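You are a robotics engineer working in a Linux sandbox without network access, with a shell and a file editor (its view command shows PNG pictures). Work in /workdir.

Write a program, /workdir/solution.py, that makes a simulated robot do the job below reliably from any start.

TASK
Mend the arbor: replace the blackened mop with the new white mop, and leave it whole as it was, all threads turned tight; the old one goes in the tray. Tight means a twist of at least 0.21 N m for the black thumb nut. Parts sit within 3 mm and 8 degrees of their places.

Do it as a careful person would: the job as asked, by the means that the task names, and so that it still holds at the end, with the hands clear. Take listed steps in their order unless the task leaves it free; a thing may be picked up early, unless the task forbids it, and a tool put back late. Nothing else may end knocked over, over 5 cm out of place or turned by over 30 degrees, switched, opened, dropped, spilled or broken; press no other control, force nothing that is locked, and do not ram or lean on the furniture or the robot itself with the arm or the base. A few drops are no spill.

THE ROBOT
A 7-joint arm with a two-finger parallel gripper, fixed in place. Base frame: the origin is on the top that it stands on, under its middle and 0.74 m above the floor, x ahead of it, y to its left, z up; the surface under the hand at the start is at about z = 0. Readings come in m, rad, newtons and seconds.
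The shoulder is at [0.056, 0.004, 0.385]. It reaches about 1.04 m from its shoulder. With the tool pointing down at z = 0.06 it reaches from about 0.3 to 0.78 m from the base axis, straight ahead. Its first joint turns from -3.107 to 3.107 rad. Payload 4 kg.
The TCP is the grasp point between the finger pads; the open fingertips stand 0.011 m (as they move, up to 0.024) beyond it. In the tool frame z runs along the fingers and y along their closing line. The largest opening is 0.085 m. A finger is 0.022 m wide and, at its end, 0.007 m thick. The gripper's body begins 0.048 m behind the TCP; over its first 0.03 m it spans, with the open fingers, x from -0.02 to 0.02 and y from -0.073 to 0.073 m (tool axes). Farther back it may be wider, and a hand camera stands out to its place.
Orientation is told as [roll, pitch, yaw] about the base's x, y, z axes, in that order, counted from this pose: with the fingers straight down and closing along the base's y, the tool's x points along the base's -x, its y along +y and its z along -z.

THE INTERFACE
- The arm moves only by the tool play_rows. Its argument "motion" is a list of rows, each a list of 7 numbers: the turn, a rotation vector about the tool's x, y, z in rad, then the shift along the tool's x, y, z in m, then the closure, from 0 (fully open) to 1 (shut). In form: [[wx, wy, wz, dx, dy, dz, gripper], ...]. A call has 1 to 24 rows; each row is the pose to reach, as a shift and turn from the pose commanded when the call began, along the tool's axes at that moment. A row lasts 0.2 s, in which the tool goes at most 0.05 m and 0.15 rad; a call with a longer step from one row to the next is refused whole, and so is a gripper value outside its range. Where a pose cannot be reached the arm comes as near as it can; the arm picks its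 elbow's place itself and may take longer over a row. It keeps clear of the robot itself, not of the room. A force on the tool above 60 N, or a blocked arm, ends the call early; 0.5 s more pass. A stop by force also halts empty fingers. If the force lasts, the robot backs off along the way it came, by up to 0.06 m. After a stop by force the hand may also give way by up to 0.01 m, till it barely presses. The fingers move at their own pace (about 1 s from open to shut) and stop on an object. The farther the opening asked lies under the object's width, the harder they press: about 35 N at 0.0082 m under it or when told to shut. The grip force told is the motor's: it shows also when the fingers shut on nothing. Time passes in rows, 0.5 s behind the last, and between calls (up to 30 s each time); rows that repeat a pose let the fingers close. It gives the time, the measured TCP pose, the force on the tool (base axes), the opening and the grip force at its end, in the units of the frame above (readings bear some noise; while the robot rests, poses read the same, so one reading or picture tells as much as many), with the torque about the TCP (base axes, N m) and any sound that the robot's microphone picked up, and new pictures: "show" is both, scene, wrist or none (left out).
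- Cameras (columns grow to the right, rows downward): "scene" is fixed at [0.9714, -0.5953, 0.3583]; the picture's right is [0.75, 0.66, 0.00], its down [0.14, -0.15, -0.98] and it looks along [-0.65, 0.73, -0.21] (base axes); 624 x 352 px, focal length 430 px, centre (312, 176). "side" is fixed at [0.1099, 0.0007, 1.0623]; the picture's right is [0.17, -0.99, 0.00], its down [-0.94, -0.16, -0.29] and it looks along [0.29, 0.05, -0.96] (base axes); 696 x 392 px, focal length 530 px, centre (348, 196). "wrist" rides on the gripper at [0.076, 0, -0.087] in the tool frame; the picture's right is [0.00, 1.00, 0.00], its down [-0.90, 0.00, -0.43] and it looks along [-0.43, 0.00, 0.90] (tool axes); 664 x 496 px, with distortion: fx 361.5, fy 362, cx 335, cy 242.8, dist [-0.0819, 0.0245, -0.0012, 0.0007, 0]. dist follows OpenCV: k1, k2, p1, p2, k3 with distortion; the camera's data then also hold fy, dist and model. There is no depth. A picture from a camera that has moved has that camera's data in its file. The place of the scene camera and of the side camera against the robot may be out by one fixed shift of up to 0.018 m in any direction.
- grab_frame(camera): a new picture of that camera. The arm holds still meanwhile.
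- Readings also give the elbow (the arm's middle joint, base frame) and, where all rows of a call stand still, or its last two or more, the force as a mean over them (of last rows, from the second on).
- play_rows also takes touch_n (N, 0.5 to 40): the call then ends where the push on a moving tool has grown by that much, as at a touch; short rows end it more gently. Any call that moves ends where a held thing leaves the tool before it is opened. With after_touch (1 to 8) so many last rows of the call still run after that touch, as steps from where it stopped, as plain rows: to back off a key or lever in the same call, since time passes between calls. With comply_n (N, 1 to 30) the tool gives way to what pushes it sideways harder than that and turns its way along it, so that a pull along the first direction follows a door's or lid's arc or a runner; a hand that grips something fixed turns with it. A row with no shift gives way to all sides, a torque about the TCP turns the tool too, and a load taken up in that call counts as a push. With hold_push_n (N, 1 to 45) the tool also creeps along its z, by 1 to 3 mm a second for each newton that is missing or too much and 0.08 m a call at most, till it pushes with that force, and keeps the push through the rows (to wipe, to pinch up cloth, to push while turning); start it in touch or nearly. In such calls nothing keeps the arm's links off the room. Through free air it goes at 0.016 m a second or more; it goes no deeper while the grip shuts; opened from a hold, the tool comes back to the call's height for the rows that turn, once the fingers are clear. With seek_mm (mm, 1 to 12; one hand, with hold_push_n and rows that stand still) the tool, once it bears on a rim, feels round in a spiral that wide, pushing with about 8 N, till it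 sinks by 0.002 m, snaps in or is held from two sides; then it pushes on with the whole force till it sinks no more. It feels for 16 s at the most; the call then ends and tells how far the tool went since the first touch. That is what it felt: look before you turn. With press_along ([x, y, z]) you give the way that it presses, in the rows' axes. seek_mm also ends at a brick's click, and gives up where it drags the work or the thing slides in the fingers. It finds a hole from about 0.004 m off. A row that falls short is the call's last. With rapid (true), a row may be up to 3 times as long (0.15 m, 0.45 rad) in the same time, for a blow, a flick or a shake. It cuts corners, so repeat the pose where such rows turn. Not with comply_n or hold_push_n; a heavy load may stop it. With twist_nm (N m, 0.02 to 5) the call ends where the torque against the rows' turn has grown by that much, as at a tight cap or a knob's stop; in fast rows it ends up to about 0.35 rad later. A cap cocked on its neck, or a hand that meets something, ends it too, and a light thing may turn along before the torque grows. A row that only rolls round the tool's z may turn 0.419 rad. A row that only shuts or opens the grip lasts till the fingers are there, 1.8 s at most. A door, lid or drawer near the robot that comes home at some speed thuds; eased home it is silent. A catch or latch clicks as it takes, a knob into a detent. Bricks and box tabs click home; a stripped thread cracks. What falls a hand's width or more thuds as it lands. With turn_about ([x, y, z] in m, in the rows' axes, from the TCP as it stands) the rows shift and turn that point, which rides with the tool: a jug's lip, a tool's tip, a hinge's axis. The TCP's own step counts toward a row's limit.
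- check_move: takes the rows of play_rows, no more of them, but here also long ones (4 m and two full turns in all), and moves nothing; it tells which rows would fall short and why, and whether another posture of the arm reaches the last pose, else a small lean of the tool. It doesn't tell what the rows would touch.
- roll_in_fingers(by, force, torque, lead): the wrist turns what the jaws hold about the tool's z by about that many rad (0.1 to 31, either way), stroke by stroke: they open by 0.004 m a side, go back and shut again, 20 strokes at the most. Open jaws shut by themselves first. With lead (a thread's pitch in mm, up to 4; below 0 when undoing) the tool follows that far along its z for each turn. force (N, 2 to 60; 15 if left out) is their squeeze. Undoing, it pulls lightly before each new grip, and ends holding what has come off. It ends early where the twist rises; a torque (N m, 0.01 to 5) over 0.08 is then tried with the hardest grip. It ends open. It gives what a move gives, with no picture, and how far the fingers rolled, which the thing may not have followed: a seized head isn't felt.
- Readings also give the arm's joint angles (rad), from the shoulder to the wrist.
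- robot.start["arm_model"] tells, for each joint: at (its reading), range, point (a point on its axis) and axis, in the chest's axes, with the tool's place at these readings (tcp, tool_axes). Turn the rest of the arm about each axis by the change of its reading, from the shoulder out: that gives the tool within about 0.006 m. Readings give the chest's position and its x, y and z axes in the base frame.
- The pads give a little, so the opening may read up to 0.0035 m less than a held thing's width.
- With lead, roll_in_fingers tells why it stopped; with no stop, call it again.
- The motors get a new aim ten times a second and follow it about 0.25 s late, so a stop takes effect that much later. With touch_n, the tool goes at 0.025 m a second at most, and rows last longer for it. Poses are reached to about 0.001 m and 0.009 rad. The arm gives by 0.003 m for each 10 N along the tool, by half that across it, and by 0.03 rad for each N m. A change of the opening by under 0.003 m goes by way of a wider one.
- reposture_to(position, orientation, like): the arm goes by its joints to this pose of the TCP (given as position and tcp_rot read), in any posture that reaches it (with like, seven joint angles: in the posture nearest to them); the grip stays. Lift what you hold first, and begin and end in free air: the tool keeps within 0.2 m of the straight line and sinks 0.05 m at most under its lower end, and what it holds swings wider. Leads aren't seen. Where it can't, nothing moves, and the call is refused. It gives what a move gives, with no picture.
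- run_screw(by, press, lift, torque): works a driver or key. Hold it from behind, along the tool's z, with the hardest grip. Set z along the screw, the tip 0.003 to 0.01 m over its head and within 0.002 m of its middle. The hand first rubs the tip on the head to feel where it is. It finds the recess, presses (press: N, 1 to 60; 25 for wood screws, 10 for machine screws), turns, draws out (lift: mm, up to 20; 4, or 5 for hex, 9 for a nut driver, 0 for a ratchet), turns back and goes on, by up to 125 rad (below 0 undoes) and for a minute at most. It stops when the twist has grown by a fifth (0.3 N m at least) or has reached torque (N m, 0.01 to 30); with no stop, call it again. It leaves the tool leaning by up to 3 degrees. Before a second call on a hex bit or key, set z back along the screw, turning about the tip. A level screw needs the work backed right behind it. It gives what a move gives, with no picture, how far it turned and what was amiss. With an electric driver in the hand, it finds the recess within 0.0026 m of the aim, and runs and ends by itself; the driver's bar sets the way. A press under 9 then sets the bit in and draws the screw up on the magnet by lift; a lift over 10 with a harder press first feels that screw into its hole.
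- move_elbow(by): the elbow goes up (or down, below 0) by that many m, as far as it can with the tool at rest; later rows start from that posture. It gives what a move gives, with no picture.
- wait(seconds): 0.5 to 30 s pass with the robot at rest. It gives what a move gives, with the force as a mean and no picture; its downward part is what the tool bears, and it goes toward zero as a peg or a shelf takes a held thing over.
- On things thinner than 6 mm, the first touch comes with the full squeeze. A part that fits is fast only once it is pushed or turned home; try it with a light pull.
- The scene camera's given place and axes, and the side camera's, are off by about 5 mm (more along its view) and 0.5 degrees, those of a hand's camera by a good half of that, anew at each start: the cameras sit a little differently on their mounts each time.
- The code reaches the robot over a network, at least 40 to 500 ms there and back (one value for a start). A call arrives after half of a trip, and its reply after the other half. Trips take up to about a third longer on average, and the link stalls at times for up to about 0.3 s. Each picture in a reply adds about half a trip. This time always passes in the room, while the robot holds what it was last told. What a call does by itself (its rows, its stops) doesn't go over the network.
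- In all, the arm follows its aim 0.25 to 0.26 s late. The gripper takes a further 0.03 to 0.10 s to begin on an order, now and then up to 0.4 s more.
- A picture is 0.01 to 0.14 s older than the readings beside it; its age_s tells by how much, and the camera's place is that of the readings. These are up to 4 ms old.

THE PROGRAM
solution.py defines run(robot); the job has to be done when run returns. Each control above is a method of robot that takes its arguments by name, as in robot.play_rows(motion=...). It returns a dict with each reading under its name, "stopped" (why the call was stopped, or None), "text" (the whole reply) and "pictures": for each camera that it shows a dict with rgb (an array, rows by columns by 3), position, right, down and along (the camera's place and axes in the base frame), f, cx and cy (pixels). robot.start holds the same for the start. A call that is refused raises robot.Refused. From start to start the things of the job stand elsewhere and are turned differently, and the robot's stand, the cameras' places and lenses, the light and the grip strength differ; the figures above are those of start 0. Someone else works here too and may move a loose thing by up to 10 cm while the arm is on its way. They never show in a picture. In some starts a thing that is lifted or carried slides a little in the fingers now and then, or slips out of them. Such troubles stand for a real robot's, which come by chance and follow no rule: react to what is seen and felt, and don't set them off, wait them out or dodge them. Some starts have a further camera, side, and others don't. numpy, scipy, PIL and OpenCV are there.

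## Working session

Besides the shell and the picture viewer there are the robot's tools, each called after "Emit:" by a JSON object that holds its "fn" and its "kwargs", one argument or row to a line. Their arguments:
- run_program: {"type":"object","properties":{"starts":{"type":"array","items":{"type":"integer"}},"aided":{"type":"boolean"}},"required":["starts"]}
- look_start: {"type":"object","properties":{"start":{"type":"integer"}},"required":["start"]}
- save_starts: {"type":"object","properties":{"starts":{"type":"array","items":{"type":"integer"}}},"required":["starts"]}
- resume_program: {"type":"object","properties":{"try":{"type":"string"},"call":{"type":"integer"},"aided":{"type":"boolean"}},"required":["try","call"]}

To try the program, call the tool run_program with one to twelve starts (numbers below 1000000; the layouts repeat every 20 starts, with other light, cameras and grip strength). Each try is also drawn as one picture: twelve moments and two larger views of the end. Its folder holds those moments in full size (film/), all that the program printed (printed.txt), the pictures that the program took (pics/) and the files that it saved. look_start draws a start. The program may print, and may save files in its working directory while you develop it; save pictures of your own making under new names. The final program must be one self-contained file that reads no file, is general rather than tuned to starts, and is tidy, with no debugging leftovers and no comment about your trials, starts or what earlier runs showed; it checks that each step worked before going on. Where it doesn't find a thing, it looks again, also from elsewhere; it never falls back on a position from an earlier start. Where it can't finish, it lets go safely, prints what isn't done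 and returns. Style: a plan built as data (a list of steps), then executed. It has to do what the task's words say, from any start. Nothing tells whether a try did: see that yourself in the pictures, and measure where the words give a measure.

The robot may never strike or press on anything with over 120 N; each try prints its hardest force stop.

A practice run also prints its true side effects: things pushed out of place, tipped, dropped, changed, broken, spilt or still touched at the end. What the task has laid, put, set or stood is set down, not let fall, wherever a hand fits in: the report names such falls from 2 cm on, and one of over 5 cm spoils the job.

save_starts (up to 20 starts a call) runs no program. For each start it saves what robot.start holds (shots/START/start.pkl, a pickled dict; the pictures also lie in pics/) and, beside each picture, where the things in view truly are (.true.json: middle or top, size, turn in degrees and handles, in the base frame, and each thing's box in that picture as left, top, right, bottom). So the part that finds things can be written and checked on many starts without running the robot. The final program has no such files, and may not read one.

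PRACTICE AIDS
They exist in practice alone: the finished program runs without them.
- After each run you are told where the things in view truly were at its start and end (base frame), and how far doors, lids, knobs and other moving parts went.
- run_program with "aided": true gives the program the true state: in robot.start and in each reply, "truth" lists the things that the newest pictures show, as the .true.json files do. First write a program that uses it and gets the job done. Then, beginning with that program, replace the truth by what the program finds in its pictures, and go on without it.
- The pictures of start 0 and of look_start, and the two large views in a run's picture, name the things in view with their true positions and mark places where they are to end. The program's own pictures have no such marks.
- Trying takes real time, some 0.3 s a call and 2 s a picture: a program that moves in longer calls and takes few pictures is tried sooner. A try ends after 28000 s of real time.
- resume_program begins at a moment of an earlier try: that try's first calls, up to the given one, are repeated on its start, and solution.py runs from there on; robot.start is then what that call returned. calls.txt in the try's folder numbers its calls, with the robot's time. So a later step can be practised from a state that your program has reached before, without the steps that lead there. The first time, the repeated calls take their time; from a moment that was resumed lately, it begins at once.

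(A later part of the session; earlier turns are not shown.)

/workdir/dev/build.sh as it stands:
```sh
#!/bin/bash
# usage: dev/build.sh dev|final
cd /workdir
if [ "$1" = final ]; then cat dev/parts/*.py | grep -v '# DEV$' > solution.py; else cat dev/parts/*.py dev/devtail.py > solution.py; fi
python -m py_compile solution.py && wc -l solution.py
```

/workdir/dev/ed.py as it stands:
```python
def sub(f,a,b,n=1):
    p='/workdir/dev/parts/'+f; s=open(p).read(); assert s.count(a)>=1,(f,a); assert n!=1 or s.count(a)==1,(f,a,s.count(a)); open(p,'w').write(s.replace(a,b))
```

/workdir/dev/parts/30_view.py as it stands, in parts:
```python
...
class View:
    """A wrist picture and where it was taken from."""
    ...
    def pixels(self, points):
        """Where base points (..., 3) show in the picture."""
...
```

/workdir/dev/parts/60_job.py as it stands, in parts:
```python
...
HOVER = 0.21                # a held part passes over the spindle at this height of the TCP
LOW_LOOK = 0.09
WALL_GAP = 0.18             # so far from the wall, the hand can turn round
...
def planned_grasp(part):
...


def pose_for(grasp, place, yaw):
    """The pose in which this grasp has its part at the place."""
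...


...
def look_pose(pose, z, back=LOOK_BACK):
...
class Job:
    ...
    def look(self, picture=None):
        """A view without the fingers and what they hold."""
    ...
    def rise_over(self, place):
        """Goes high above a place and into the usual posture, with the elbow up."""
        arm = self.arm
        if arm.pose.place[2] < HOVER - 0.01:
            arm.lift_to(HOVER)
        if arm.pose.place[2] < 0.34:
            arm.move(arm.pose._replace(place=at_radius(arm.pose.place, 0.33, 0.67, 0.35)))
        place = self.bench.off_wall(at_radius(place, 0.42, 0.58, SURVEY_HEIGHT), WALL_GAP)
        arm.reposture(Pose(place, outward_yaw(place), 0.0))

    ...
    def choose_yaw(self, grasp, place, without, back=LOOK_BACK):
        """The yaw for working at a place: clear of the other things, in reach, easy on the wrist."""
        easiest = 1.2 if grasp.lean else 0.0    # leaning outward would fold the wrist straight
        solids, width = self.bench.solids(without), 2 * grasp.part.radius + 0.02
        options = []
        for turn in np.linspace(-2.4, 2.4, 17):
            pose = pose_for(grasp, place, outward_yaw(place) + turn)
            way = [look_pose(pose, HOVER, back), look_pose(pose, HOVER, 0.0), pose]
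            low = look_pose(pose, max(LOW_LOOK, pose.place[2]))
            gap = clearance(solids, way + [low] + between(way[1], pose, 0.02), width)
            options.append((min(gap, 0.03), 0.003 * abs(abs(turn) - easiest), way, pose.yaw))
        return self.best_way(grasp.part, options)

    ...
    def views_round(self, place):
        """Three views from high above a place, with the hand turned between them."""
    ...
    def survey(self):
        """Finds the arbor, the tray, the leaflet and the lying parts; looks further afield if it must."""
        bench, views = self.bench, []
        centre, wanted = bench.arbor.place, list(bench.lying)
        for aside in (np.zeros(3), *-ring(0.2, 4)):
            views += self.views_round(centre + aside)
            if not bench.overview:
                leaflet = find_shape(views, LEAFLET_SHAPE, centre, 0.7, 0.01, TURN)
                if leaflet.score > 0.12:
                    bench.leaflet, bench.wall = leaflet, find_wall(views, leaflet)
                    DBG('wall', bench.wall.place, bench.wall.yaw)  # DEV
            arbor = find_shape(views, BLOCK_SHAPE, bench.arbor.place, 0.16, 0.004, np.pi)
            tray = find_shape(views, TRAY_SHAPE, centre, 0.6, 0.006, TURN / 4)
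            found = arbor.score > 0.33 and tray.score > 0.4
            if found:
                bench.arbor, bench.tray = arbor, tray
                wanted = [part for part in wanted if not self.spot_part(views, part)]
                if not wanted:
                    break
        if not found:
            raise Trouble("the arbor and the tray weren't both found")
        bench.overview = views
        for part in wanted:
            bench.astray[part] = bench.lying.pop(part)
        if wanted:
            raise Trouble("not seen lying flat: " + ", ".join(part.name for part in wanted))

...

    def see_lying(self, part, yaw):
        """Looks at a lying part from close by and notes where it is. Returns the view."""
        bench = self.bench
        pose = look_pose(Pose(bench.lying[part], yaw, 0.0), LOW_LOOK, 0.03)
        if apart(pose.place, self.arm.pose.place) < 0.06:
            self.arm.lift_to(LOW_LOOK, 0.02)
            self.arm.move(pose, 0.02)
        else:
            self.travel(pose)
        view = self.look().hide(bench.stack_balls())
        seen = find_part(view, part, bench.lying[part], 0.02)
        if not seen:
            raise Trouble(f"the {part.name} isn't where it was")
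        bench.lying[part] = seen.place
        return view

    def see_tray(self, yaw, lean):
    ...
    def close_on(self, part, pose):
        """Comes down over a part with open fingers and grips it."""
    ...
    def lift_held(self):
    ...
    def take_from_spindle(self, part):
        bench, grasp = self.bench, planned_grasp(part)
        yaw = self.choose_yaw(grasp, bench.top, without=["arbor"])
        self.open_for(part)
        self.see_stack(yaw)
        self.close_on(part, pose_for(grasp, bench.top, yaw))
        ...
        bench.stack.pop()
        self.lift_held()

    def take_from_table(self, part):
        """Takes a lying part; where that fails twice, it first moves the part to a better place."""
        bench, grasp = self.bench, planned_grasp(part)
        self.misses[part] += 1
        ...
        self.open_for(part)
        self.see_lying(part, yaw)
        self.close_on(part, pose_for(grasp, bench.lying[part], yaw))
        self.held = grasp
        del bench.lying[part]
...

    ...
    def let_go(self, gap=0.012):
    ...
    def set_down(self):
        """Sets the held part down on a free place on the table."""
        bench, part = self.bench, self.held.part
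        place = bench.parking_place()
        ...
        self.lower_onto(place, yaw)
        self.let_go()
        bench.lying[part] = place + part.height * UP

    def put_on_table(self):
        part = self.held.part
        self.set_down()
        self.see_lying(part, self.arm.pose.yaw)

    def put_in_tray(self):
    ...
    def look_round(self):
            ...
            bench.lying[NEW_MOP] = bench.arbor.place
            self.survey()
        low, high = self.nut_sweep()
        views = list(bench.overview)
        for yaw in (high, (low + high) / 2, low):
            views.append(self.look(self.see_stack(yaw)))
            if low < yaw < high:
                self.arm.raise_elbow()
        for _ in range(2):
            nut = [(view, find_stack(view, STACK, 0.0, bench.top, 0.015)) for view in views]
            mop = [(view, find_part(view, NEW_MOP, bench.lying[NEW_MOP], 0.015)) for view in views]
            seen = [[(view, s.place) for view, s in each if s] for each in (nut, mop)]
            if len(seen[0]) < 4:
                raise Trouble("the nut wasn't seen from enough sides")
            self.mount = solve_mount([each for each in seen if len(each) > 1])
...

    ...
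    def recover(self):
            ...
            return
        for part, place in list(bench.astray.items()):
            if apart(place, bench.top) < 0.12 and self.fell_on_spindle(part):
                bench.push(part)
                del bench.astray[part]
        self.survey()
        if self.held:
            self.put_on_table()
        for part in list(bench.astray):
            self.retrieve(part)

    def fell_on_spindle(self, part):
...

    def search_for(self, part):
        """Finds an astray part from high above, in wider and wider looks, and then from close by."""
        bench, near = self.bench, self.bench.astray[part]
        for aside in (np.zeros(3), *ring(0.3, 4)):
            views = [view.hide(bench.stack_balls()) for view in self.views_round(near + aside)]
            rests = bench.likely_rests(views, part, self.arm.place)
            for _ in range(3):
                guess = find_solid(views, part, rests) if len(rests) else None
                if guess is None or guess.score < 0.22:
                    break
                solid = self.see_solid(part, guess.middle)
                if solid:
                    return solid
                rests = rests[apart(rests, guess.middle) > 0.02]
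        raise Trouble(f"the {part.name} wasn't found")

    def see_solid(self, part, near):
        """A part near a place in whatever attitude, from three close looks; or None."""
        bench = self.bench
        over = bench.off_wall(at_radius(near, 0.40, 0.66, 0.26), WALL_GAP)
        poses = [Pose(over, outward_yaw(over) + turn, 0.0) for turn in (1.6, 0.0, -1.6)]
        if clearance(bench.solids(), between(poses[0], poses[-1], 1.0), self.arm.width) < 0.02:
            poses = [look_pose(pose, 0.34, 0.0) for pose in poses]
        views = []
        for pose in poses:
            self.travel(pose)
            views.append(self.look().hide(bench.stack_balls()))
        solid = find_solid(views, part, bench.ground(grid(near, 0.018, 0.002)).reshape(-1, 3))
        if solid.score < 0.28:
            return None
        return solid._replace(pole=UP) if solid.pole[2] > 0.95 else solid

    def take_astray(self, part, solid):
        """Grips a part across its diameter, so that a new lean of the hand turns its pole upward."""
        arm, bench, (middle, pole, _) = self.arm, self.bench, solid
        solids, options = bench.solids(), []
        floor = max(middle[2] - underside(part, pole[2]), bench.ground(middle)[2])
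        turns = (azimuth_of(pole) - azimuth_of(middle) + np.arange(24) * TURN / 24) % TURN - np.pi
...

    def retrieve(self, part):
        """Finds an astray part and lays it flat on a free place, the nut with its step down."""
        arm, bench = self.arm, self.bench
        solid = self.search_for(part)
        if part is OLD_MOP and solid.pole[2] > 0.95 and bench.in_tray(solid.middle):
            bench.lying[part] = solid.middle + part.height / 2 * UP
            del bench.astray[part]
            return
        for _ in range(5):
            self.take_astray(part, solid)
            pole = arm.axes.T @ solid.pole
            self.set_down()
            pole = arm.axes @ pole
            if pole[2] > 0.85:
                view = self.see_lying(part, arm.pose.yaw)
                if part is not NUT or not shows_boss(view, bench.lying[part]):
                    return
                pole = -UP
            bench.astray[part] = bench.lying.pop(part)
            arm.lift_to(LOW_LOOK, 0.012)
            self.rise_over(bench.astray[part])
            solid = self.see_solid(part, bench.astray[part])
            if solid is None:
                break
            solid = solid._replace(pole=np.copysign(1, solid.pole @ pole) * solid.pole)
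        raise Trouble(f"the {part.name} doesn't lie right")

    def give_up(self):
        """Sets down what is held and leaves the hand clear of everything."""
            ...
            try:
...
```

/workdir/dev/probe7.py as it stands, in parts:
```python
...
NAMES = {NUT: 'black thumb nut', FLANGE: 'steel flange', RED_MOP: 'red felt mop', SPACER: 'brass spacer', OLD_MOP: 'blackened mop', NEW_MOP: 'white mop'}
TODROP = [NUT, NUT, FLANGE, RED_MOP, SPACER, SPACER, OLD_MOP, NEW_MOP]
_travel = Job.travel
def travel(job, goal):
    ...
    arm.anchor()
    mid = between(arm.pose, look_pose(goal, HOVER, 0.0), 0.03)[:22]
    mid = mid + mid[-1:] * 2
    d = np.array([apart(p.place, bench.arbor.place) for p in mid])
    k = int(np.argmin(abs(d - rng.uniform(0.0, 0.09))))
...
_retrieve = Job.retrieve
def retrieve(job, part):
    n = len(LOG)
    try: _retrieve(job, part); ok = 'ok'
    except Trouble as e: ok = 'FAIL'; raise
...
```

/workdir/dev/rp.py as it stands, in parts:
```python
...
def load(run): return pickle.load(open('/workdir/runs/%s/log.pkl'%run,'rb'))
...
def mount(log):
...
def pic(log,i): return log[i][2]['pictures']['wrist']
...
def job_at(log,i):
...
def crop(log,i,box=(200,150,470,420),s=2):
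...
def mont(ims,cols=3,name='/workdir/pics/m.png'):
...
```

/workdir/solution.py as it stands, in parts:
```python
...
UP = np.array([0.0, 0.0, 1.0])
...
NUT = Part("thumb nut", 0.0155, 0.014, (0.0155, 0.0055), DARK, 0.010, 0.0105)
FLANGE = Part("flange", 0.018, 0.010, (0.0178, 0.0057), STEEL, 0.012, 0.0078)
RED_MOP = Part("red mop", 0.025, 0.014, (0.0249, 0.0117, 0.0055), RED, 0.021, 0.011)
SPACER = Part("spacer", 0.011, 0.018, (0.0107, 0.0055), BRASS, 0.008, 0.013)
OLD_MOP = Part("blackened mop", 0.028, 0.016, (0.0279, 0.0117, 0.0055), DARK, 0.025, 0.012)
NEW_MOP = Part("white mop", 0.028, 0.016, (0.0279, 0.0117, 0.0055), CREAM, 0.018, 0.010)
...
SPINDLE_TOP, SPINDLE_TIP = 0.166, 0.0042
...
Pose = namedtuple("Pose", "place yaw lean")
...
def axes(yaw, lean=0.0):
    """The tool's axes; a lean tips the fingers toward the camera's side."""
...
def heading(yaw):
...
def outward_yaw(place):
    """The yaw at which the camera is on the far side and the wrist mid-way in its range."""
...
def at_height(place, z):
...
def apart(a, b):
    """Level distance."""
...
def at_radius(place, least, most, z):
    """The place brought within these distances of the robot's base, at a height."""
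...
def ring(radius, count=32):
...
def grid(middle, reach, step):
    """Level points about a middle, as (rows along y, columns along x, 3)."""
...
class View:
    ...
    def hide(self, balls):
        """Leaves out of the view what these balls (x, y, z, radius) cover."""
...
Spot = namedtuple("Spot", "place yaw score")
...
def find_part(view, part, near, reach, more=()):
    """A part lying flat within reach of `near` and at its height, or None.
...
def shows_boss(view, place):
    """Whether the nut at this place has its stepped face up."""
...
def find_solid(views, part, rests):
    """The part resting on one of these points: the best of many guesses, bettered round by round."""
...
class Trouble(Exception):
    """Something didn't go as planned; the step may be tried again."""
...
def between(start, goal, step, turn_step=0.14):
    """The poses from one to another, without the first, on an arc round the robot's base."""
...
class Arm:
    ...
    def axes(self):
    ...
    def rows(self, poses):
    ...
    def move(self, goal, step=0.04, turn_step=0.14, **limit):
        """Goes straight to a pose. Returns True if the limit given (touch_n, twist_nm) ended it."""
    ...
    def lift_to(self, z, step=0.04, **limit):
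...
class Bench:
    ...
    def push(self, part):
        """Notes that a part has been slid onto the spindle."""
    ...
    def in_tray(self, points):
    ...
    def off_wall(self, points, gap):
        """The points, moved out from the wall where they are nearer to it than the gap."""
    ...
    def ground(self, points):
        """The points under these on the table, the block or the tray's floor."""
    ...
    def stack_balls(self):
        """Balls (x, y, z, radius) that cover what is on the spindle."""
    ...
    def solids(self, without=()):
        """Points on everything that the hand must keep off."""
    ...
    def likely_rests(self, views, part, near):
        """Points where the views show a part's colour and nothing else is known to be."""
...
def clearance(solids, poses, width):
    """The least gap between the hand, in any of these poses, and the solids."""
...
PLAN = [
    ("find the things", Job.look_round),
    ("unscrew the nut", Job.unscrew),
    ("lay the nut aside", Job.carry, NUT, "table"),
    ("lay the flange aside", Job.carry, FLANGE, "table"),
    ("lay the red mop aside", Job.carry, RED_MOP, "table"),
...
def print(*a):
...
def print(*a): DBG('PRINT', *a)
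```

```bash
cd /workdir && cat > /tmp/e5.py <<'E'
exec(open('/workdir/dev/ed.py').read())
J='60_job.py'
sub(J,'''            arm.move(arm.pose._replace(place=at_radius(arm.pose.place, 0.33, 0.67, 0.35)))
''','''            arm.move(Pose(at_radius(arm.pose.place, 0.33, 0.67, 0.35), arm.pose.yaw, 0.0))
''')
sub(J,'''            way = [look_pose(pose, HOVER, back), look_pose(pose, HOVER, 0.0), pose]
            low = look_pose(pose, max(LOW_LOOK, pose.place[2]))
            gap = clearance(solids, way + [low] + between(way[1], pose, 0.02), width)
''','''            above, low = look_pose(pose, HOVER, 0.0), look_pose(pose, max(LOW_LOOK, pose.place[2]))
            way = [look_pose(pose, HOVER, back), above] + [low] * (pose.place[2] < LOW_LOOK) + [pose]
            gap = clearance(solids, way + [low] + between(above, pose, 0.02), width)
''')
sub(J,'''    def see_lying(self, part, yaw):
        """Looks at a lying part from close by and notes where it is. Returns the view."""
        bench = self.bench
        pose = look_pose(Pose(bench.lying[part], yaw, 0.0), LOW_LOOK, 0.03)
''','''    def see_lying(self, part, near, yaw):
        """The place of a lying part, from a close look, and that view."""
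        pose = look_pose(Pose(near, yaw, 0.0), LOW_LOOK, 0.03)
''')
sub(J,'''        view = self.look().hide(bench.stack_balls())
        seen = find_part(view, part, bench.lying[part], 0.02)
        if not seen:
            raise Trouble(f"the {part.name} isn't where it was")
        bench.lying[part] = seen.place
        return view
''','''        view = self.look().hide(self.bench.stack_balls())
        seen = find_part(view, part, near, 0.02)
        if not seen:
            raise Trouble(f"the {part.name} isn't where it was")
        return seen.place, view
''')
sub(J,'''        self.see_lying(part, yaw)
        self.close_on(part, pose_for(grasp, bench.lying[part], yaw))
''','''        place, _ = self.see_lying(part, bench.lying[part], yaw)
        self.close_on(part, pose_for(grasp, place, yaw))
''')
sub(J,'''        """Sets the held part down on a free place on the table."""
''','''        """Sets the held part down on a free place on the table, and returns its place."""
''')
sub(J,'''        self.let_go()
        bench.lying[part] = place + part.height * UP

    def put_on_table(self):
        part = self.held.part
        self.set_down()
        self.see_lying(part, self.arm.pose.yaw)
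''','''        self.let_go()
        return place + part.height * UP

    def put_on_table(self):
        lying, part = self.bench.lying, self.held.part
        lying[part] = self.set_down()
        lying[part], _ = self.see_lying(part, lying[part], self.arm.pose.yaw)
''')
sub(J,'''        for part, place in list(bench.astray.items()):
            if apart(place, bench.top) < 0.12 and self.fell_on_spindle(part):
                bench.push(part)
                del bench.astray[part]
        self.survey()
        if self.held:
            self.put_on_table()
        for part in list(bench.astray):
            self.retrieve(part)
''','''        self.survey()
        part = self.held and self.held.part
        if part in bench.astray:
            bench.astray[part] = self.set_down()
        elif part:
            self.put_on_table()
        for part, place in list(bench.astray.items()):
            if apart(place, bench.top) < 0.12 and self.fell_on_spindle(part):
                bench.push(part)
            else:
                bench.lying[part] = self.retrieve(part)
            del bench.astray[part]
''')
sub(J,'''            bench.astray[part] = bench.lying.pop(part)
            self.retrieve(part)
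''','''            bench.astray[part] = bench.lying.pop(part)
            raise Trouble(f"the {part.name} can't be taken where it lies")
''')
sub(J,'''        """Takes a lying part; where that fails twice, it first moves the part to a better place."""
''','''        """Takes a lying part; where that has failed twice, the part counts as astray."""
''')
s=open('/workdir/dev/parts/60_job.py').read()
a=s.index('    def search_for('); b=s.index('    def take_astray(')
s=s[:a]+'''    def search_for(self, part):
        """Finds an astray part: from high above, then from close by, also on the spindle's tip."""
        bench, near = self.bench, self.bench.astray[part]
        for aside in (np.zeros(3), *-ring(0.3, 4)):
            views = [view.hide(bench.stack_balls()) for view in self.views_round(near + aside)]
            rests = bench.likely_rests(views, part, self.arm.place)
            for _ in range(3):
                guess = find_solid(views, part, rests) if len(rests) else None
                if guess is None or guess.score < 0.22:
                    break
                solid = self.see_solid(part, guess.middle)
                if solid:
                    return solid
                rests = rests[apart(rests, guess.middle) > 0.02]
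            solid = None if aside.any() else self.see_solid(part, bench.top, on_tip=True)
            if solid:
                return solid
        raise Trouble(f"the {part.name} wasn't found")

    def see_solid(self, part, near, on_tip=False):
        """A part near a place in whatever attitude, from three close looks; or None."""
        bench = self.bench
        over = bench.off_wall(at_radius(near, 0.40, 0.66, 0.26), WALL_GAP)
        poses = [Pose(over, outward_yaw(over) + turn, 0.0) for turn in (1.6, 0.0, -1.6)]
        if clearance(bench.solids(), between(poses[0], poses[-1], 1.0), self.arm.width) < 0.02:
            poses = [look_pose(pose, 0.34, 0.0) for pose in poses]
        views = []
        for pose in poses:
            self.travel(pose)
            views.append(self.look().hide([] if on_tip else bench.stack_balls()))
        rests = [at_height(near, SPINDLE_TOP - 0.013)] if on_tip else bench.ground(grid(near, 0.018, 0.002))
        solid = find_solid(views, part, np.reshape(rests, (-1, 3)))
        if solid.score < 0.28:
            return None
        return solid._replace(pole=UP) if solid.pole[2] > 0.95 and not on_tip else solid

'''+s[b:]
a=s.index('    def retrieve('); b=s.index('    def give_up(')
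s=s[:a]+'''    def retrieve(self, part):
        """Lays an astray part flat on a free place, the nut with its step down. Returns its place."""
        arm, bench = self.arm, self.bench
        solid = self.search_for(part)
        if part is OLD_MOP and solid.pole[2] > 0.95 and bench.in_tray(solid.middle):
            return solid.middle + part.height / 2 * UP
        for _ in range(5):
            self.take_astray(part, solid)
            pole = arm.axes.T @ solid.pole
            place = bench.astray[part] = self.set_down()
            pole = arm.axes @ pole
            if pole[2] > 0.85:
                place, view = self.see_lying(part, place, arm.pose.yaw)
                if part is not NUT or not shows_boss(view, place):
                    return place
                pole = -UP
            arm.lift_to(LOW_LOOK, 0.012)
            self.rise_over(place)
            solid = self.see_solid(part, place)
            if solid is None:
                break
            solid = solid._replace(pole=np.copysign(1, solid.pole @ pole) * solid.pole)
        raise Trouble(f"the {part.name} doesn't lie right")

'''+s[b:]
open('/workdir/dev/parts/60_job.py','w').write(s)
sub(J,'''        del bench.astray[part]
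        self.lift_held()
''','''        self.lift_held()
''')
E
python /tmp/e5.py; grep -n "astray" dev/parts/60_job.py; python - <<'E'
s=open('/workdir/dev/probe7.py').read()
s=s.replace("try: _retrieve(job, part); ok = 'ok'","ok = 'CRASH'\n    try: r = _retrieve(job, part); ok = 'ok'; return r")
open('/workdir/dev/probe7.py','w').write(s)
# tip probe: drop right above the tip, a little off centre
t=s.replace("    mid = between(arm.pose, look_pose(goal, HOVER, 0.0), 0.03)[:22]\n    mid = mid + mid[-1:] * 2\n","""    p = pose_for(job.held, at_height(bench.top, .19) + 0.0028 * heading(rng.uniform(0, 6.3)), arm.pose.yaw)
    arm.move(look_pose(p, HOVER, 0.0), 0.01)
    mid = [arm.pose] * 4
""").replace("TODROP = [NUT, NUT, FLANGE, RED_MOP, SPACER, SPACER, OLD_MOP, NEW_MOP]","TODROP = [NUT, FLANGE, RED_MOP, SPACER, OLD_MOP]\nPLAN = PLAN[:7]")
open('/workdir/dev/probe8.py','w').write(t)
E
dev/build.sh dev && cat dev/probe8.py >> solution.py
```

```text
173:            bench.astray[part] = bench.lying.pop(part)
277:        """Takes a lying part; where that has failed twice, the part counts as astray."""
281:            bench.astray[part] = bench.lying.pop(part)
489:        """Lifts the hand clear. A part that has slipped out, or doesn't come along, is astray."""
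498:            self.bench.astray[self.held.part], self.held = arm.place, None
508:        self.bench.astray[self.held.part] = self.arm.place
512:        """Empties the hand, looks at everything again and lays out what has gone astray."""
519:        if part in bench.astray:
520:            bench.astray[part] = self.set_down()
523:        for part, place in list(bench.astray.items()):
528:            del bench.astray[part]
538:        """Finds an astray part: from high above, then from close by, also on the spindle's tip."""
539:        bench, near = self.bench, self.bench.astray[part]
573:    def take_astray(self, part, solid):
590:        DBG('astray', pose.place, pose.yaw, pose.lean, release, tilt)  # DEV
599:        """Lays an astray part flat on a free place, the nut with its step down. Returns its place."""
605:            self.take_astray(part, solid)
607:            place = bench.astray[part] = self.set_down()
1427 solution.py
```

Emit:
{"fn": "run_program", "kwargs": {
  "starts": [50,52,53,54],
  "aided": true
}}

```text
start 50: the program crashed; ended at 146 s after 59 calls; force stops 0; side effects: ar nut is still touched; picture: runs/023_start50/film.png
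truly, at the start (base frame, m): arbor block middle [0.43, 0.117, 0.083], turned 15.0 degrees; yellow sisal mop middle [0.43, 0.117, 0.062], turned 15.0 degrees; brass spacer middle [0.43, 0.117, 0.078], turned 15.0 degrees; white mop middle [0.584, 0.007, 0.008], turned -158.0 degrees; brass spacer middle [0.43, 0.117, 0.112], turned 15.0 degrees; red felt mop middle [0.43, 0.117, 0.128], turned 15.0 degrees; steel flange middle [0.43, 0.117, 0.14], turned 15.0 degrees; black thumb nut middle [0.43, 0.117, 0.152], turned 15.0 degrees; blackened mop middle [0.43, 0.117, 0.095], turned 15.0 degrees; scrap top [0.559, -0.14, 0.004], turned 76.0 degrees; tray middle [0.559, -0.14, 0.013], turned 76.0 degrees
truly, at the end (base frame, m): arbor block middle [0.43, 0.117, 0.083], turned 15.0 degrees; yellow sisal mop middle [0.43, 0.117, 0.062], turned 15.0 degrees; brass spacer middle [0.43, 0.117, 0.078], turned 15.0 degrees; white mop middle [0.584, 0.007, 0.008], turned -158.0 degrees; brass spacer middle [0.43, 0.117, 0.112], turned 15.0 degrees; red felt mop middle [0.43, 0.117, 0.128], turned 15.0 degrees; steel flange middle [0.43, 0.117, 0.14], turned 15.0 degrees; black thumb nut middle [0.43, 0.117, 0.191], turned 179.0 degrees; blackened mop middle [0.43, 0.117, 0.095], turned 15.0 degrees; scrap top [0.559, -0.14, 0.004], turned 76.0 degrees; tray middle [0.559, -0.14, 0.013], turned 76.0 degrees; arbor leaflet middle [0.156, 0.341, 0.133], turned 9.0 degrees
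real 217 s
Traceback (most recent call last):
  File "solution.py", line 1423, in run
    try: _run(Spy(robot))
         ~~~~^^^^^^^^^^^^
  File "solution.py", line 1381, in run
    if not attempt(job, *step):
           ~~~~~~~^^^^^^^^^^^^
  File "solution.py", line 1370, in attempt
    action(job, *arguments)
    ~~~~~~^^^^^^^^^^^^^^^^^
  File "solution.py", line 1162, in carry
    {"table": self.put_on_table, "tray": self.put_in_tray, "spindle": self.put_on_spindle}[to]()
    ~~~~~~~~~~~~~~~~~~~~~~~~~~~~~~~~~~~~~~~~~~~~~~~~~~~~~~~~~~~~~~~~~~~~~~~~~~~~~~~~~~~~~~~~~~^^
  File "solution.py", line 1036, in put_on_table
    lying[part] = self.set_down()
                  ~~~~~~~~~~~~~^^
  File "solution.py", line 1025, in set_down
    yaw = self.choose_yaw(self.held, place + part.height * UP, without=[])
  File "solution.py", line 827, in choose_yaw
    way = [look_pose(pose, HOVER, back), above] + [low] * (pose.place[2] < LOW_LOOK) + [pose]
                                                  ~~~~~~^~~~~~~~~~~~~~~~~~~~~~~~~~~~
TypeError: can't multiply sequence by non-int of type 'numpy.bool'

start 52: the program crashed; ended at 135 s after 59 calls; force stops 0; side effects: ar nut is still touched; picture: runs/023_start52/film.png
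truly, at the start (base frame, m): arbor block middle [0.372, 0.268, 0.083], turned 22.0 degrees; yellow sisal mop middle [0.372, 0.268, 0.062], turned 22.0 degrees; white mop middle [0.313, 0.402, 0.008], turned 37.0 degrees; brass spacer middle [0.372, 0.268, 0.112], turned 22.0 degrees; red felt mop middle [0.372, 0.268, 0.128], turned 22.0 degrees; steel flange middle [0.372, 0.268, 0.14], turned 22.0 degrees; black thumb nut middle [0.372, 0.268, 0.152], turned 22.0 degrees; blackened mop middle [0.372, 0.268, 0.095], turned 22.0 degrees; scrap top [0.563, 0.585, 0.004], turned 34.0 degrees; arbor leaflet middle [-0.063, 0.376, 0.133], turned 40.0 degrees
truly, at the end (base frame, m): arbor block middle [0.372, 0.268, 0.083], turned 22.0 degrees; yellow sisal mop middle [0.372, 0.268, 0.062], turned 22.0 degrees; white mop middle [0.313, 0.402, 0.008], turned 37.0 degrees; brass spacer middle [0.372, 0.268, 0.112], turned 22.0 degrees; red felt mop middle [0.372, 0.268, 0.128], turned 22.0 degrees; steel flange middle [0.372, 0.268, 0.14], turned 22.0 degrees; black thumb nut middle [0.371, 0.268, 0.19], turned -177.0 degrees; blackened mop middle [0.372, 0.268, 0.095], turned 22.0 degrees; scrap top [0.563, 0.585, 0.004], turned 34.0 degrees; tray middle [0.563, 0.585, 0.013], turned 34.0 degrees
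real 213 s
Traceback (most recent call last):
  File "solution.py", line 1423, in run
    try: _run(Spy(robot))
         ~~~~^^^^^^^^^^^^
  File "solution.py", line 1381, in run
    if not attempt(job, *step):
           ~~~~~~~^^^^^^^^^^^^
  File "solution.py", line 1370, in attempt
    action(job, *arguments)
    ~~~~~~^^^^^^^^^^^^^^^^^
  File "solution.py", line 1162, in carry
    {"table": self.put_on_table, "tray": self.put_in_tray, "spindle": self.put_on_spindle}[to]()
    ~~~~~~~~~~~~~~~~~~~~~~~~~~~~~~~~~~~~~~~~~~~~~~~~~~~~~~~~~~~~~~~~~~~~~~~~~~~~~~~~~~~~~~~~~~^^
  File "solution.py", line 1036, in put_on_table
    lying[part] = self.set_down()
                  ~~~~~~~~~~~~~^^
  File "solution.py", line 1025, in set_down
    yaw = self.choose_yaw(self.held, place + part.height * UP, without=[])
  File "solution.py", line 827, in choose_yaw
    way = [look_pose(pose, HOVER, back), above] + [low] * (pose.place[2] < LOW_LOOK) + [pose]
                                                  ~~~~~~^~~~~~~~~~~~~~~~~~~~~~~~~~~~
TypeError: can't multiply sequence by non-int of type 'numpy.bool'

start 53: the program crashed; ended at 158 s after 66 calls; force stops 0; side effects: ar nut is still touched; picture: runs/023_start53/film.png
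truly, at the start (base frame, m): arbor block middle [0.535, 0.352, 0.083], turned -178.0 degrees; yellow sisal mop middle [0.535, 0.352, 0.062], turned -178.0 degrees; white mop middle [0.5, 0.116, 0.008], turned -71.0 degrees; brass spacer middle [0.535, 0.352, 0.112], turned -178.0 degrees; red felt mop middle [0.535, 0.352, 0.128], turned -178.0 degrees; steel flange middle [0.535, 0.352, 0.14], turned -178.0 degrees; black thumb nut middle [0.535, 0.352, 0.152], turned -178.0 degrees; blackened mop middle [0.535, 0.352, 0.095], turned -178.0 degrees; scrap top [0.405, 0.236, 0.004], turned 119.0 degrees
truly, at the end (base frame, m): arbor block middle [0.535, 0.352, 0.083], turned -178.0 degrees; yellow sisal mop middle [0.535, 0.352, 0.062], turned -178.0 degrees; white mop middle [0.5, 0.116, 0.008], turned -71.0 degrees; brass spacer middle [0.535, 0.352, 0.112], turned -178.0 degrees; red felt mop middle [0.535, 0.352, 0.128], turned -178.0 degrees; steel flange middle [0.535, 0.352, 0.14], turned -178.0 degrees; black thumb nut middle [0.535, 0.354, 0.189], turned -14.0 degrees; blackened mop middle [0.535, 0.352, 0.095], turned -178.0 degrees; scrap top [0.405, 0.236, 0.004], turned 119.0 degrees; tray middle [0.405, 0.236, 0.013], turned 119.0 degrees; arbor leaflet middle [0.811, 0.238, 0.133], turned -139.0 degrees
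real 232 s
Traceback (most recent call last):
  File "solution.py", line 1423, in run
    try: _run(Spy(robot))
         ~~~~^^^^^^^^^^^^
  File "solution.py", line 1381, in run
    if not attempt(job, *step):
           ~~~~~~~^^^^^^^^^^^^
  File "solution.py", line 1370, in attempt
    action(job, *arguments)
    ~~~~~~^^^^^^^^^^^^^^^^^
  File "solution.py", line 1162, in carry
    {"table": self.put_on_table, "tray": self.put_in_tray, "spindle": self.put_on_spindle}[to]()
    ~~~~~~~~~~~~~~~~~~~~~~~~~~~~~~~~~~~~~~~~~~~~~~~~~~~~~~~~~~~~~~~~~~~~~~~~~~~~~~~~~~~~~~~~~~^^
  File "solution.py", line 1036, in put_on_table
    lying[part] = self.set_down()
                  ~~~~~~~~~~~~~^^
  File "solution.py", line 1025, in set_down
    yaw = self.choose_yaw(self.held, place + part.height * UP, without=[])
  File "solution.py", line 827, in choose_yaw
    way = [look_pose(pose, HOVER, back), above] + [low] * (pose.place[2] < LOW_LOOK) + [pose]
                                                  ~~~~~~^~~~~~~~~~~~~~~~~~~~~~~~~~~~
TypeError: can't multiply sequence by non-int of type 'numpy.bool'

start 54: the program crashed; ended at 134 s after 59 calls; force stops 0; side effects: ar nut is still touched; picture: runs/023_start54/film.png
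truly, at the start (base frame, m): arbor block middle [0.521, 0.097, 0.083], turned 28.0 degrees; yellow sisal mop middle [0.521, 0.097, 0.062], turned 28.0 degrees; brass spacer middle [0.521, 0.097, 0.078], turned 28.0 degrees; white mop middle [0.636, -0.13, 0.008], turned -20.0 degrees; brass spacer middle [0.521, 0.097, 0.112], turned 28.0 degrees; red felt mop middle [0.521, 0.097, 0.128], turned 28.0 degrees; steel flange middle [0.521, 0.097, 0.14], turned 28.0 degrees; black thumb nut middle [0.521, 0.097, 0.152], turned 28.0 degrees; blackened mop middle [0.521, 0.097, 0.095], turned 28.0 degrees; scrap top [0.718, 0.054, 0.004], turned 155.0 degrees
truly, at the end (base frame, m): arbor block middle [0.521, 0.097, 0.083], turned 28.0 degrees; yellow sisal mop middle [0.521, 0.097, 0.062], turned 28.0 degrees; brass spacer middle [0.521, 0.097, 0.078], turned 28.0 degrees; white mop middle [0.636, -0.13, 0.008], turned -20.0 degrees; brass spacer middle [0.521, 0.097, 0.112], turned 28.0 degrees; red felt mop middle [0.521, 0.097, 0.128], turned 28.0 degrees; steel flange middle [0.521, 0.097, 0.14], turned 28.0 degrees; black thumb nut middle [0.52, 0.097, 0.189], turned -172.0 degrees; blackened mop middle [0.521, 0.097, 0.095], turned 28.0 degrees; scrap top [0.718, 0.054, 0.004], turned 155.0 degrees; tray middle [0.718, 0.054, 0.013], turned 155.0 degrees; arbor leaflet middle [0.262, 0.304, 0.133], turned -4.0 degrees
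real 215 s
Traceback (most recent call last):
  File "solution.py", line 1423, in run
    try: _run(Spy(robot))
         ~~~~^^^^^^^^^^^^
  File "solution.py", line 1381, in run
    if not attempt(job, *step):
           ~~~~~~~^^^^^^^^^^^^
  File "solution.py", line 1370, in attempt
    action(job, *arguments)
    ~~~~~~^^^^^^^^^^^^^^^^^
  File "solution.py", line 1162, in carry
    {"table": self.put_on_table, "tray": self.put_in_tray, "spindle": self.put_on_spindle}[to]()
    ~~~~~~~~~~~~~~~~~~~~~~~~~~~~~~~~~~~~~~~~~~~~~~~~~~~~~~~~~~~~~~~~~~~~~~~~~~~~~~~~~~~~~~~~~~^^
  File "solution.py", line 1036, in put_on_table
    lying[part] = self.set_down()
                  ~~~~~~~~~~~~~^^
  File "solution.py", line 1025, in set_down
    yaw = self.choose_yaw(self.held, place + part.height * UP, without=[])
  File "solution.py", line 827, in choose_yaw
    way = [look_pose(pose, HOVER, back), above] + [low] * (pose.place[2] < LOW_LOOK) + [pose]
                                                  ~~~~~~^~~~~~~~~~~~~~~~~~~~~~~~~~~~
TypeError: can't multiply sequence by non-int of type 'numpy.bool'
```

```bash
cd /workdir && cat > /tmp/e6.py <<'E'
exec(open('/workdir/dev/ed.py').read())
J='60_job.py'
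sub(J,'''            way = [look_pose(pose, HOVER, back), above] + [low] * (pose.place[2] < LOW_LOOK) + [pose]
''','''            way = [look_pose(pose, HOVER, back), above, low if pose.place[2] < LOW_LOOK else above, pose]
''')
E
python /tmp/e6.py; dev/build.sh dev && cat dev/probe8.py >> solution.py; python -m pyflakes solution.py 2>&1 | head; python - <<'E'
exec(open('/workdir/dev/rp.py').read())
log=load('023_start50'); j=job_at(log,len(log)-1)
j.bench.arbor=Spot(np.array([.43,.117,0]),.26,1); j.arm.reaches=lambda w:(print(len(j.arm.rows(w))),True)[1]
print(j.choose_yaw(planned_grasp(NUT),np.array([.5,0,.014]),[]), j.choose_yaw(planned_grasp(NUT),j.bench.top,['arbor']))
E
```

```text
1427 solution.py
python3.13: No module named pyflakes
5
way thumb nut 0.03 0.3 0.0
5
way thumb nut 0.03 0.0 0.0
3.441592653589793 3.4072542678555804
```

Emit:
{"fn": "run_program", "kwargs": {
  "starts": [50,52,53,54],
  "aided": true
}}

```text
start 50: the program ran to its end; ended at 928 s after 467 calls; force stops 0; side effects: none; picture: runs/024_start50/film.png
truly, at the start (base frame, m): arbor block middle [0.43, 0.117, 0.083], turned 15.0 degrees; yellow sisal mop middle [0.43, 0.117, 0.062], turned 15.0 degrees; brass spacer middle [0.43, 0.117, 0.078], turned 15.0 degrees; white mop middle [0.584, 0.007, 0.008], turned -158.0 degrees; brass spacer middle [0.43, 0.117, 0.112], turned 15.0 degrees; red felt mop middle [0.43, 0.117, 0.128], turned 15.0 degrees; steel flange middle [0.43, 0.117, 0.14], turned 15.0 degrees; black thumb nut middle [0.43, 0.117, 0.152], turned 15.0 degrees; blackened mop middle [0.43, 0.117, 0.095], turned 15.0 degrees; scrap top [0.559, -0.14, 0.004], turned 76.0 degrees; tray middle [0.559, -0.14, 0.013], turned 76.0 degrees
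truly, at the end (base frame, m): arbor block middle [0.43, 0.117, 0.083], turned 15.0 degrees; yellow sisal mop middle [0.43, 0.117, 0.062], turned 15.0 degrees; brass spacer middle [0.43, 0.117, 0.078], turned 15.0 degrees; white mop middle [0.59, -0.008, 0.008], turned -165.0 degrees; brass spacer middle [0.48, -0.018, 0.009], turned 58.0 degrees; red felt mop middle [0.5, 0.246, 0.007], turned -128.0 degrees; steel flange middle [0.574, 0.148, 0.005], turned 30.0 degrees; black thumb nut middle [0.397, -0.031, 0.007], turned -11.0 degrees; blackened mop middle [0.562, -0.138, 0.012], turned -43.0 degrees; scrap top [0.559, -0.14, 0.004], turned 76.0 degrees
real 779 s

start 52: the program ran to its end; ended at 467 s after 250 calls; force stops 0; side effects: none; picture: runs/024_start52/film.png
truly, at the start (base frame, m): arbor block middle [0.372, 0.268, 0.083], turned 22.0 degrees; yellow sisal mop middle [0.372, 0.268, 0.062], turned 22.0 degrees; white mop middle [0.313, 0.402, 0.008], turned 37.0 degrees; brass spacer middle [0.372, 0.268, 0.112], turned 22.0 degrees; red felt mop middle [0.372, 0.268, 0.128], turned 22.0 degrees; steel flange middle [0.372, 0.268, 0.14], turned 22.0 degrees; black thumb nut middle [0.372, 0.268, 0.152], turned 22.0 degrees; blackened mop middle [0.372, 0.268, 0.095], turned 22.0 degrees; scrap top [0.563, 0.585, 0.004], turned 34.0 degrees; arbor leaflet middle [-0.063, 0.376, 0.133], turned 40.0 degrees
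truly, at the end (base frame, m): arbor block middle [0.372, 0.268, 0.083], turned 22.0 degrees; yellow sisal mop middle [0.372, 0.268, 0.062], turned 22.0 degrees; white mop middle [0.297, 0.428, 0.008], turned 45.0 degrees; brass spacer middle [0.372, 0.268, 0.112], turned 22.0 degrees; red felt mop middle [0.372, 0.268, 0.128], turned 22.0 degrees; steel flange middle [0.372, 0.268, 0.14], turned 22.0 degrees; black thumb nut middle [0.445, 0.298, 0.016], turned 69.0 degrees; blackened mop middle [0.372, 0.268, 0.095], turned 22.0 degrees; scrap top [0.565, 0.585, 0.004], turned 36.0 degrees; tray middle [0.565, 0.585, 0.013], turned 36.0 degrees
real 469 s

start 53: the program ran to its end; ended at 620 s after 345 calls; force stops 0; side effects: none; picture: runs/024_start53/film.png
truly, at the start (base frame, m): arbor block middle [0.535, 0.352, 0.083], turned -178.0 degrees; yellow sisal mop middle [0.535, 0.352, 0.062], turned -178.0 degrees; white mop middle [0.5, 0.116, 0.008], turned -71.0 degrees; brass spacer middle [0.535, 0.352, 0.112], turned -178.0 degrees; red felt mop middle [0.535, 0.352, 0.128], turned -178.0 degrees; steel flange middle [0.535, 0.352, 0.14], turned -178.0 degrees; black thumb nut middle [0.535, 0.352, 0.152], turned -178.0 degrees; blackened mop middle [0.535, 0.352, 0.095], turned -178.0 degrees; scrap top [0.405, 0.236, 0.004], turned 119.0 degrees
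truly, at the end (base frame, m): arbor block middle [0.535, 0.352, 0.083], turned -178.0 degrees; yellow sisal mop middle [0.535, 0.352, 0.062], turned -178.0 degrees; brass spacer middle [0.535, 0.352, 0.078], turned -178.0 degrees; white mop middle [0.5, 0.116, 0.008], turned -71.0 degrees; brass spacer middle [0.545, 0.212, 0.009], turned 154.0 degrees; red felt mop middle [0.364, 0.469, 0.007], turned 115.0 degrees; steel flange middle [0.455, 0.479, 0.005], turned 12.0 degrees; black thumb nut middle [0.389, 0.381, 0.007], turned -1.0 degrees; blackened mop middle [0.407, 0.231, 0.012], turned 157.0 degrees; scrap top [0.404, 0.235, 0.004], turned 120.0 degrees; tray middle [0.404, 0.235, 0.013], turned 120.0 degrees
real 604 s

start 54: the program ran to its end; ended at 1697 s after 896 calls; force stops 0; side effects: none; picture: runs/024_start54/film.png
truly, at the start (base frame, m): arbor block middle [0.521, 0.097, 0.083], turned 28.0 degrees; yellow sisal mop middle [0.521, 0.097, 0.062], turned 28.0 degrees; brass spacer middle [0.521, 0.097, 0.078], turned 28.0 degrees; white mop middle [0.636, -0.13, 0.008], turned -20.0 degrees; brass spacer middle [0.521, 0.097, 0.112], turned 28.0 degrees; red felt mop middle [0.521, 0.097, 0.128], turned 28.0 degrees; steel flange middle [0.521, 0.097, 0.14], turned 28.0 degrees; black thumb nut middle [0.521, 0.097, 0.152], turned 28.0 degrees; blackened mop middle [0.521, 0.097, 0.095], turned 28.0 degrees; scrap top [0.718, 0.054, 0.004], turned 155.0 degrees
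truly, at the end (base frame, m): arbor block middle [0.521, 0.097, 0.083], turned 28.0 degrees; yellow sisal mop middle [0.521, 0.097, 0.062], turned 28.0 degrees; brass spacer middle [0.521, 0.097, 0.078], turned 28.0 degrees; white mop middle [0.636, -0.13, 0.008], turned -20.0 degrees; brass spacer middle [0.521, 0.097, 0.112], turned 28.0 degrees; red felt mop middle [0.52, 0.097, 0.128], turned 28.0 degrees; steel flange middle [0.655, 0.036, 0.017], turned -127.0 degrees; black thumb nut middle [0.49, -0.047, 0.007], turned 107.0 degrees; blackened mop middle [0.521, 0.097, 0.095], turned 28.0 degrees; scrap top [0.751, 0.038, 0.004], turned 178.0 degrees; tray middle [0.751, 0.038, 0.013], turned 178.0 degrees
real 1412 s
```

```bash
cd /workdir && cat > dev/res.sh <<'E'
#!/bin/bash
for d in /workdir/runs/$1_start*; do echo "== $(basename $d)"; grep -E '^(INJECT|PRINT|RESCUE|CRASH|boss)' $d/trace.txt | grep -v "isn't between the fingers" | sed -E 's/^PRINT [^:]*: /  /; s/; the commanded.*//' | cut -c1-110 | uniq -c | sed 's/^ *1 //; s/^ *//' ; done
E
chmod +x dev/res.sh; dev/res.sh 024
```

```text
== 024_start50
INJECT thumb nut
boss 0.339
boss 0.057
RESCUE thumb nut ok r0.45 a0.15 z0.007 t180 -> r0.40 a0.15 z0.007 t0
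INJECT flange
RESCUE flange ok r0.57 a0.17 z0.014 t147 -> r0.59 a0.15 z0.005 t180
INJECT red mop
RESCUE red mop ok r0.51 a0.10 z0.007 t0 -> r0.56 a0.15 z0.007 t0
INJECT spacer
RESCUE spacer ok r0.52 a0.10 z0.010 t90 -> r0.48 a0.14 z0.009 t0
INJECT blackened mop
RESCUE blackened mop ok r0.40 a0.14 z0.023 t0 -> r0.64 a0.21 z0.008 t0
the white mop is on, the nut is tight and the blackened mop is in the tray.
== 024_start52
INJECT thumb nut
RESCUE thumb nut FAIL r0.54 a0.08 z0.016 t90 -> r0.54 a0.08 z0.016 t90
the hand has no room or reach for the thumb nut
RESCUE thumb nut FAIL r0.54 a0.08 z0.016 t90 -> r0.54 a0.08 z0.016 t90
the hand has no room or reach for the thumb nut
RESCUE thumb nut FAIL r0.54 a0.08 z0.016 t90 -> r0.54 a0.08 z0.016 t90
the hand has no room or reach for the thumb nut
RESCUE thumb nut FAIL r0.54 a0.08 z0.016 t90 -> r0.54 a0.08 z0.016 t90
the hand has no room or reach for the thumb nut
RESCUE thumb nut FAIL r0.54 a0.08 z0.016 t90 -> r0.54 a0.08 z0.016 t90
the hand has no room or reach for the thumb nut
RESCUE thumb nut FAIL r0.54 a0.08 z0.016 t90 -> r0.54 a0.08 z0.016 t90
the hand has no room or reach for the thumb nut
RESCUE thumb nut FAIL r0.54 a0.08 z0.016 t90 -> r0.54 a0.08 z0.016 t90
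the hand has no room or reach for the thumb nut
lay the nut aside; lay the flange aside; lay the red mop aside; lay the spacer aside; put the blackened mop 
== 024_start53
INJECT thumb nut
INJECT flange
RESCUE flange ok r0.55 a0.11 z0.005 t180 -> r0.66 a0.15 z0.005 t180
INJECT red mop
RESCUE red mop ok r0.57 a0.09 z0.007 t0 -> r0.59 a0.21 z0.007 t0
INJECT spacer
INJECT blackened mop
RESCUE blackened mop ok r0.51 a0.14 z0.008 t0 -> r0.48 a0.23 z0.008 t0
the white mop is on, the nut is tight and the blackened mop is in the tray.
== 024_start54
INJECT thumb nut
RESCUE thumb nut FAIL r0.54 a0.16 z0.007 t0 -> r0.54 a0.16 z0.007 t0
the hand has no room or reach for the thumb nut
RESCUE thumb nut FAIL r0.54 a0.16 z0.007 t0 -> r0.54 a0.16 z0.007 t0
the hand has no room or reach for the thumb nut
boss 0.027
RESCUE thumb nut ok r0.54 a0.16 z0.007 t0 -> r0.49 a0.15 z0.007 t0
INJECT flange
RESCUE flange FAIL r0.66 a0.15 z0.017 t90 -> r0.66 a0.15 z0.017 t90
the flange wasn't found
RESCUE flange FAIL r0.66 a0.15 z0.017 t90 -> r0.66 a0.15 z0.017 t90
the flange wasn't found
RESCUE flange FAIL r0.66 a0.15 z0.017 t90 -> r0.66 a0.15 z0.017 t90
the flange wasn't found
RESCUE flange FAIL r0.66 a0.15 z0.017 t90 -> r0.66 a0.15 z0.017 t90
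the flange wasn't found
RESCUE flange FAIL r0.66 a0.15 z0.017 t90 -> r0.66 a0.15 z0.017 t90
the flange wasn't found
RESCUE flange FAIL r0.66 a0.15 z0.017 t90 -> r0.66 a0.15 z0.017 t90
the flange wasn't found
RESCUE flange FAIL r0.66 a0.15 z0.017 t90 -> r0.66 a0.15 z0.017 t90
the flange wasn't found
lay the flange aside; lay the red mop aside; lay the spacer aside; put the blackened mop in the tray
```

```bash
cd /workdir && cat > /tmp/a.py <<'E'
exec(open('/workdir/dev/rp.py').read())
ims=[]
def show(run,nth,name,pick):
    log=load(run); k=[i for i,e in enumerate(log) if e[0]=='dbg' and e[1][0]=='RESCUE' and e[1][1]==name][nth]
    k0=max(i for i,e in enumerate(log[:k]) if e[0]=='dbg' and e[1][0] in('INJECT','RESCUE'))
    ps=[i for i in range(k0,k) if log[i][0]=='grab_frame']
    print(run,ps[:16],[(np.round(e[1][2],3),np.round(e[1][3],2),round(e[1][4],2)) for e in log[k0:k] if e[0]=='dbg' and e[1][0]=='solid'][:7])
    for n in pick:
        i=ps[n]; v=View(pic(log,i),mount(log)); t=[t for t in log[i][2]['truth'] if name.split()[-1] in t['name'] and t['centre'][2]<.04]
        if not t: continue
        x,y=v.pixels(np.array(t[0]['centre'])).astype(int); x=np.clip(x,100,564); y=np.clip(y,100,396)
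        ims.append(crop(log,i,(x-100,y-100,x+100,y+100),2))
show('024_start52',0,'thumb nut',[-3,-2,-1]); show('024_start54',0,'thumb nut',[-3,-2,-1]); show('024_start54',0,'flange',[4,5,6])
mont(ims,3)
E
python /tmp/a.py; grep -B12 "^RESCUE thumb nut FAIL" runs/024_start54/trace.txt | grep -v pic | head -14 | cut -c1-150
```

```text
024_start52 [113, 115, 117, 124, 128, 130, 132, 135, 137, 139] [(array([0.444, 0.298, 0.014]), array([ 0.94, -0.34,  0.03]), np.float64(0.45)), (array([0.445, 0.297, 0.012]), array([-0.93,  0.37,  0.07]), np.float64(0.47))]
024_start54 [110, 112, 114, 120, 124, 126, 128, 131, 133, 135] [(array([0.481, 0.258, 0.008]), array([ 0.01, -0.23,  0.97]), np.float64(0.41)), (array([0.481, 0.259, 0.012]), array([ 0.01, -0.36,  0.93]), np.float64(0.39))]
024_start54 [254, 256, 258, 267, 271, 273, 275, 278, 280, 282, 286, 288, 290, 294, 296, 298] [(array([0.369, 0.199, 0.016]), array([-0.11, -0.95, -0.3 ]), np.float64(0.3)), (array([0.374, 0.21 , 0.014]), array([ 0.56, -0.57,  0.6 ]), np.float64(0.21)), (array([0.384, 0.197, 0.016]), array([-0.09, -0.95, -0.31]), np.float64(0.28)), (array([0.378, 0.209, 0.017]), array([ 0.48,  0.54, -0.69]), np.float64(0.21)), (array([0.655, 0.031, 0.016]), array([ 0.72, -0.66,  0.21]), np.float64(0.19)), (array([0.519, 0.105, 0.157]), array([0.99, 0.15, 0.  ]), np.float64(0.26)), (array([0.651, 0.032, 0.039]), array([ 0.12,  0.99, -0.08]), np.float64(0.22))]
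81 166.6 play n5 p[0.519,0.0993,0.4205] y1.33 q-0.7,1.6,-1.4 F[-0.1, -0.2, -0.6] M0.01 w0.0489  
83 170.4 play n10 p[0.5184,0.0988,0.4192] y-0.95 q0.6,1.6,1.5 F[-0.5, 0.3, -0.6] M0.03 w0.0489  
solid thumb nut [0.4806,0.2581,0.0085] [0.0089,-0.2256,0.9742] 0.410
85 174.1 play n6 p[0.4789,0.2524,0.2612] y-1.06 q0.8,1.2,0.9 F[0.2, 0.0, 0.1] M0.02 w0.0489  
87 177.2 play n12 p[0.4804,0.2518,0.2606] y-2.66 q0.5,1.1,-0.4 F[0.2, -0.4, -0.1] M0.00 w0.0489  
89 180.3 play n12 p[0.4809,0.2529,0.2601] y2.02 q0.2,1.0,-1.8 F[0.4, -0.5, -0.1] M0.02 w0.0489  
solid thumb nut [0.4813,0.2586,0.0116] [0.0108,-0.36,0.9329] 0.395
RESCUE thumb nut FAIL r0.54 a0.16 z0.007 t0 -> r0.54 a0.16 z0.007 t0
--
107 209.0 play n5 p[0.5188,0.1003,0.4205] y1.33 q-0.7,1.6,-1.4 F[0.5, 0.5, -0.4] M0.00 w0.0492  
109 212.9 play n10 p[0.5193,0.0993,0.4198] y-0.95 q0.6,1.6,1.5 F[-0.1, 0.5, -1.0] M0.02 w0.0492  
solid thumb nut [0.4811,0.2571,0.0107] [0.0235,-0.2459,0.969] 0.404
111 216.1 play n6 p[0.4835,0.2541,0.2616] y-1.06 q0.8,1.2,0.9 F[0.4, -0.5, -0.1] M-0.01 w0.0492  
113 219.2 play n12 p[0.4813,0.2519,0.2603] y-2.66 q0.5,1.1,-0.4 F[-0.1, 0.1, -0.4] M0.01 w0.0492  
```

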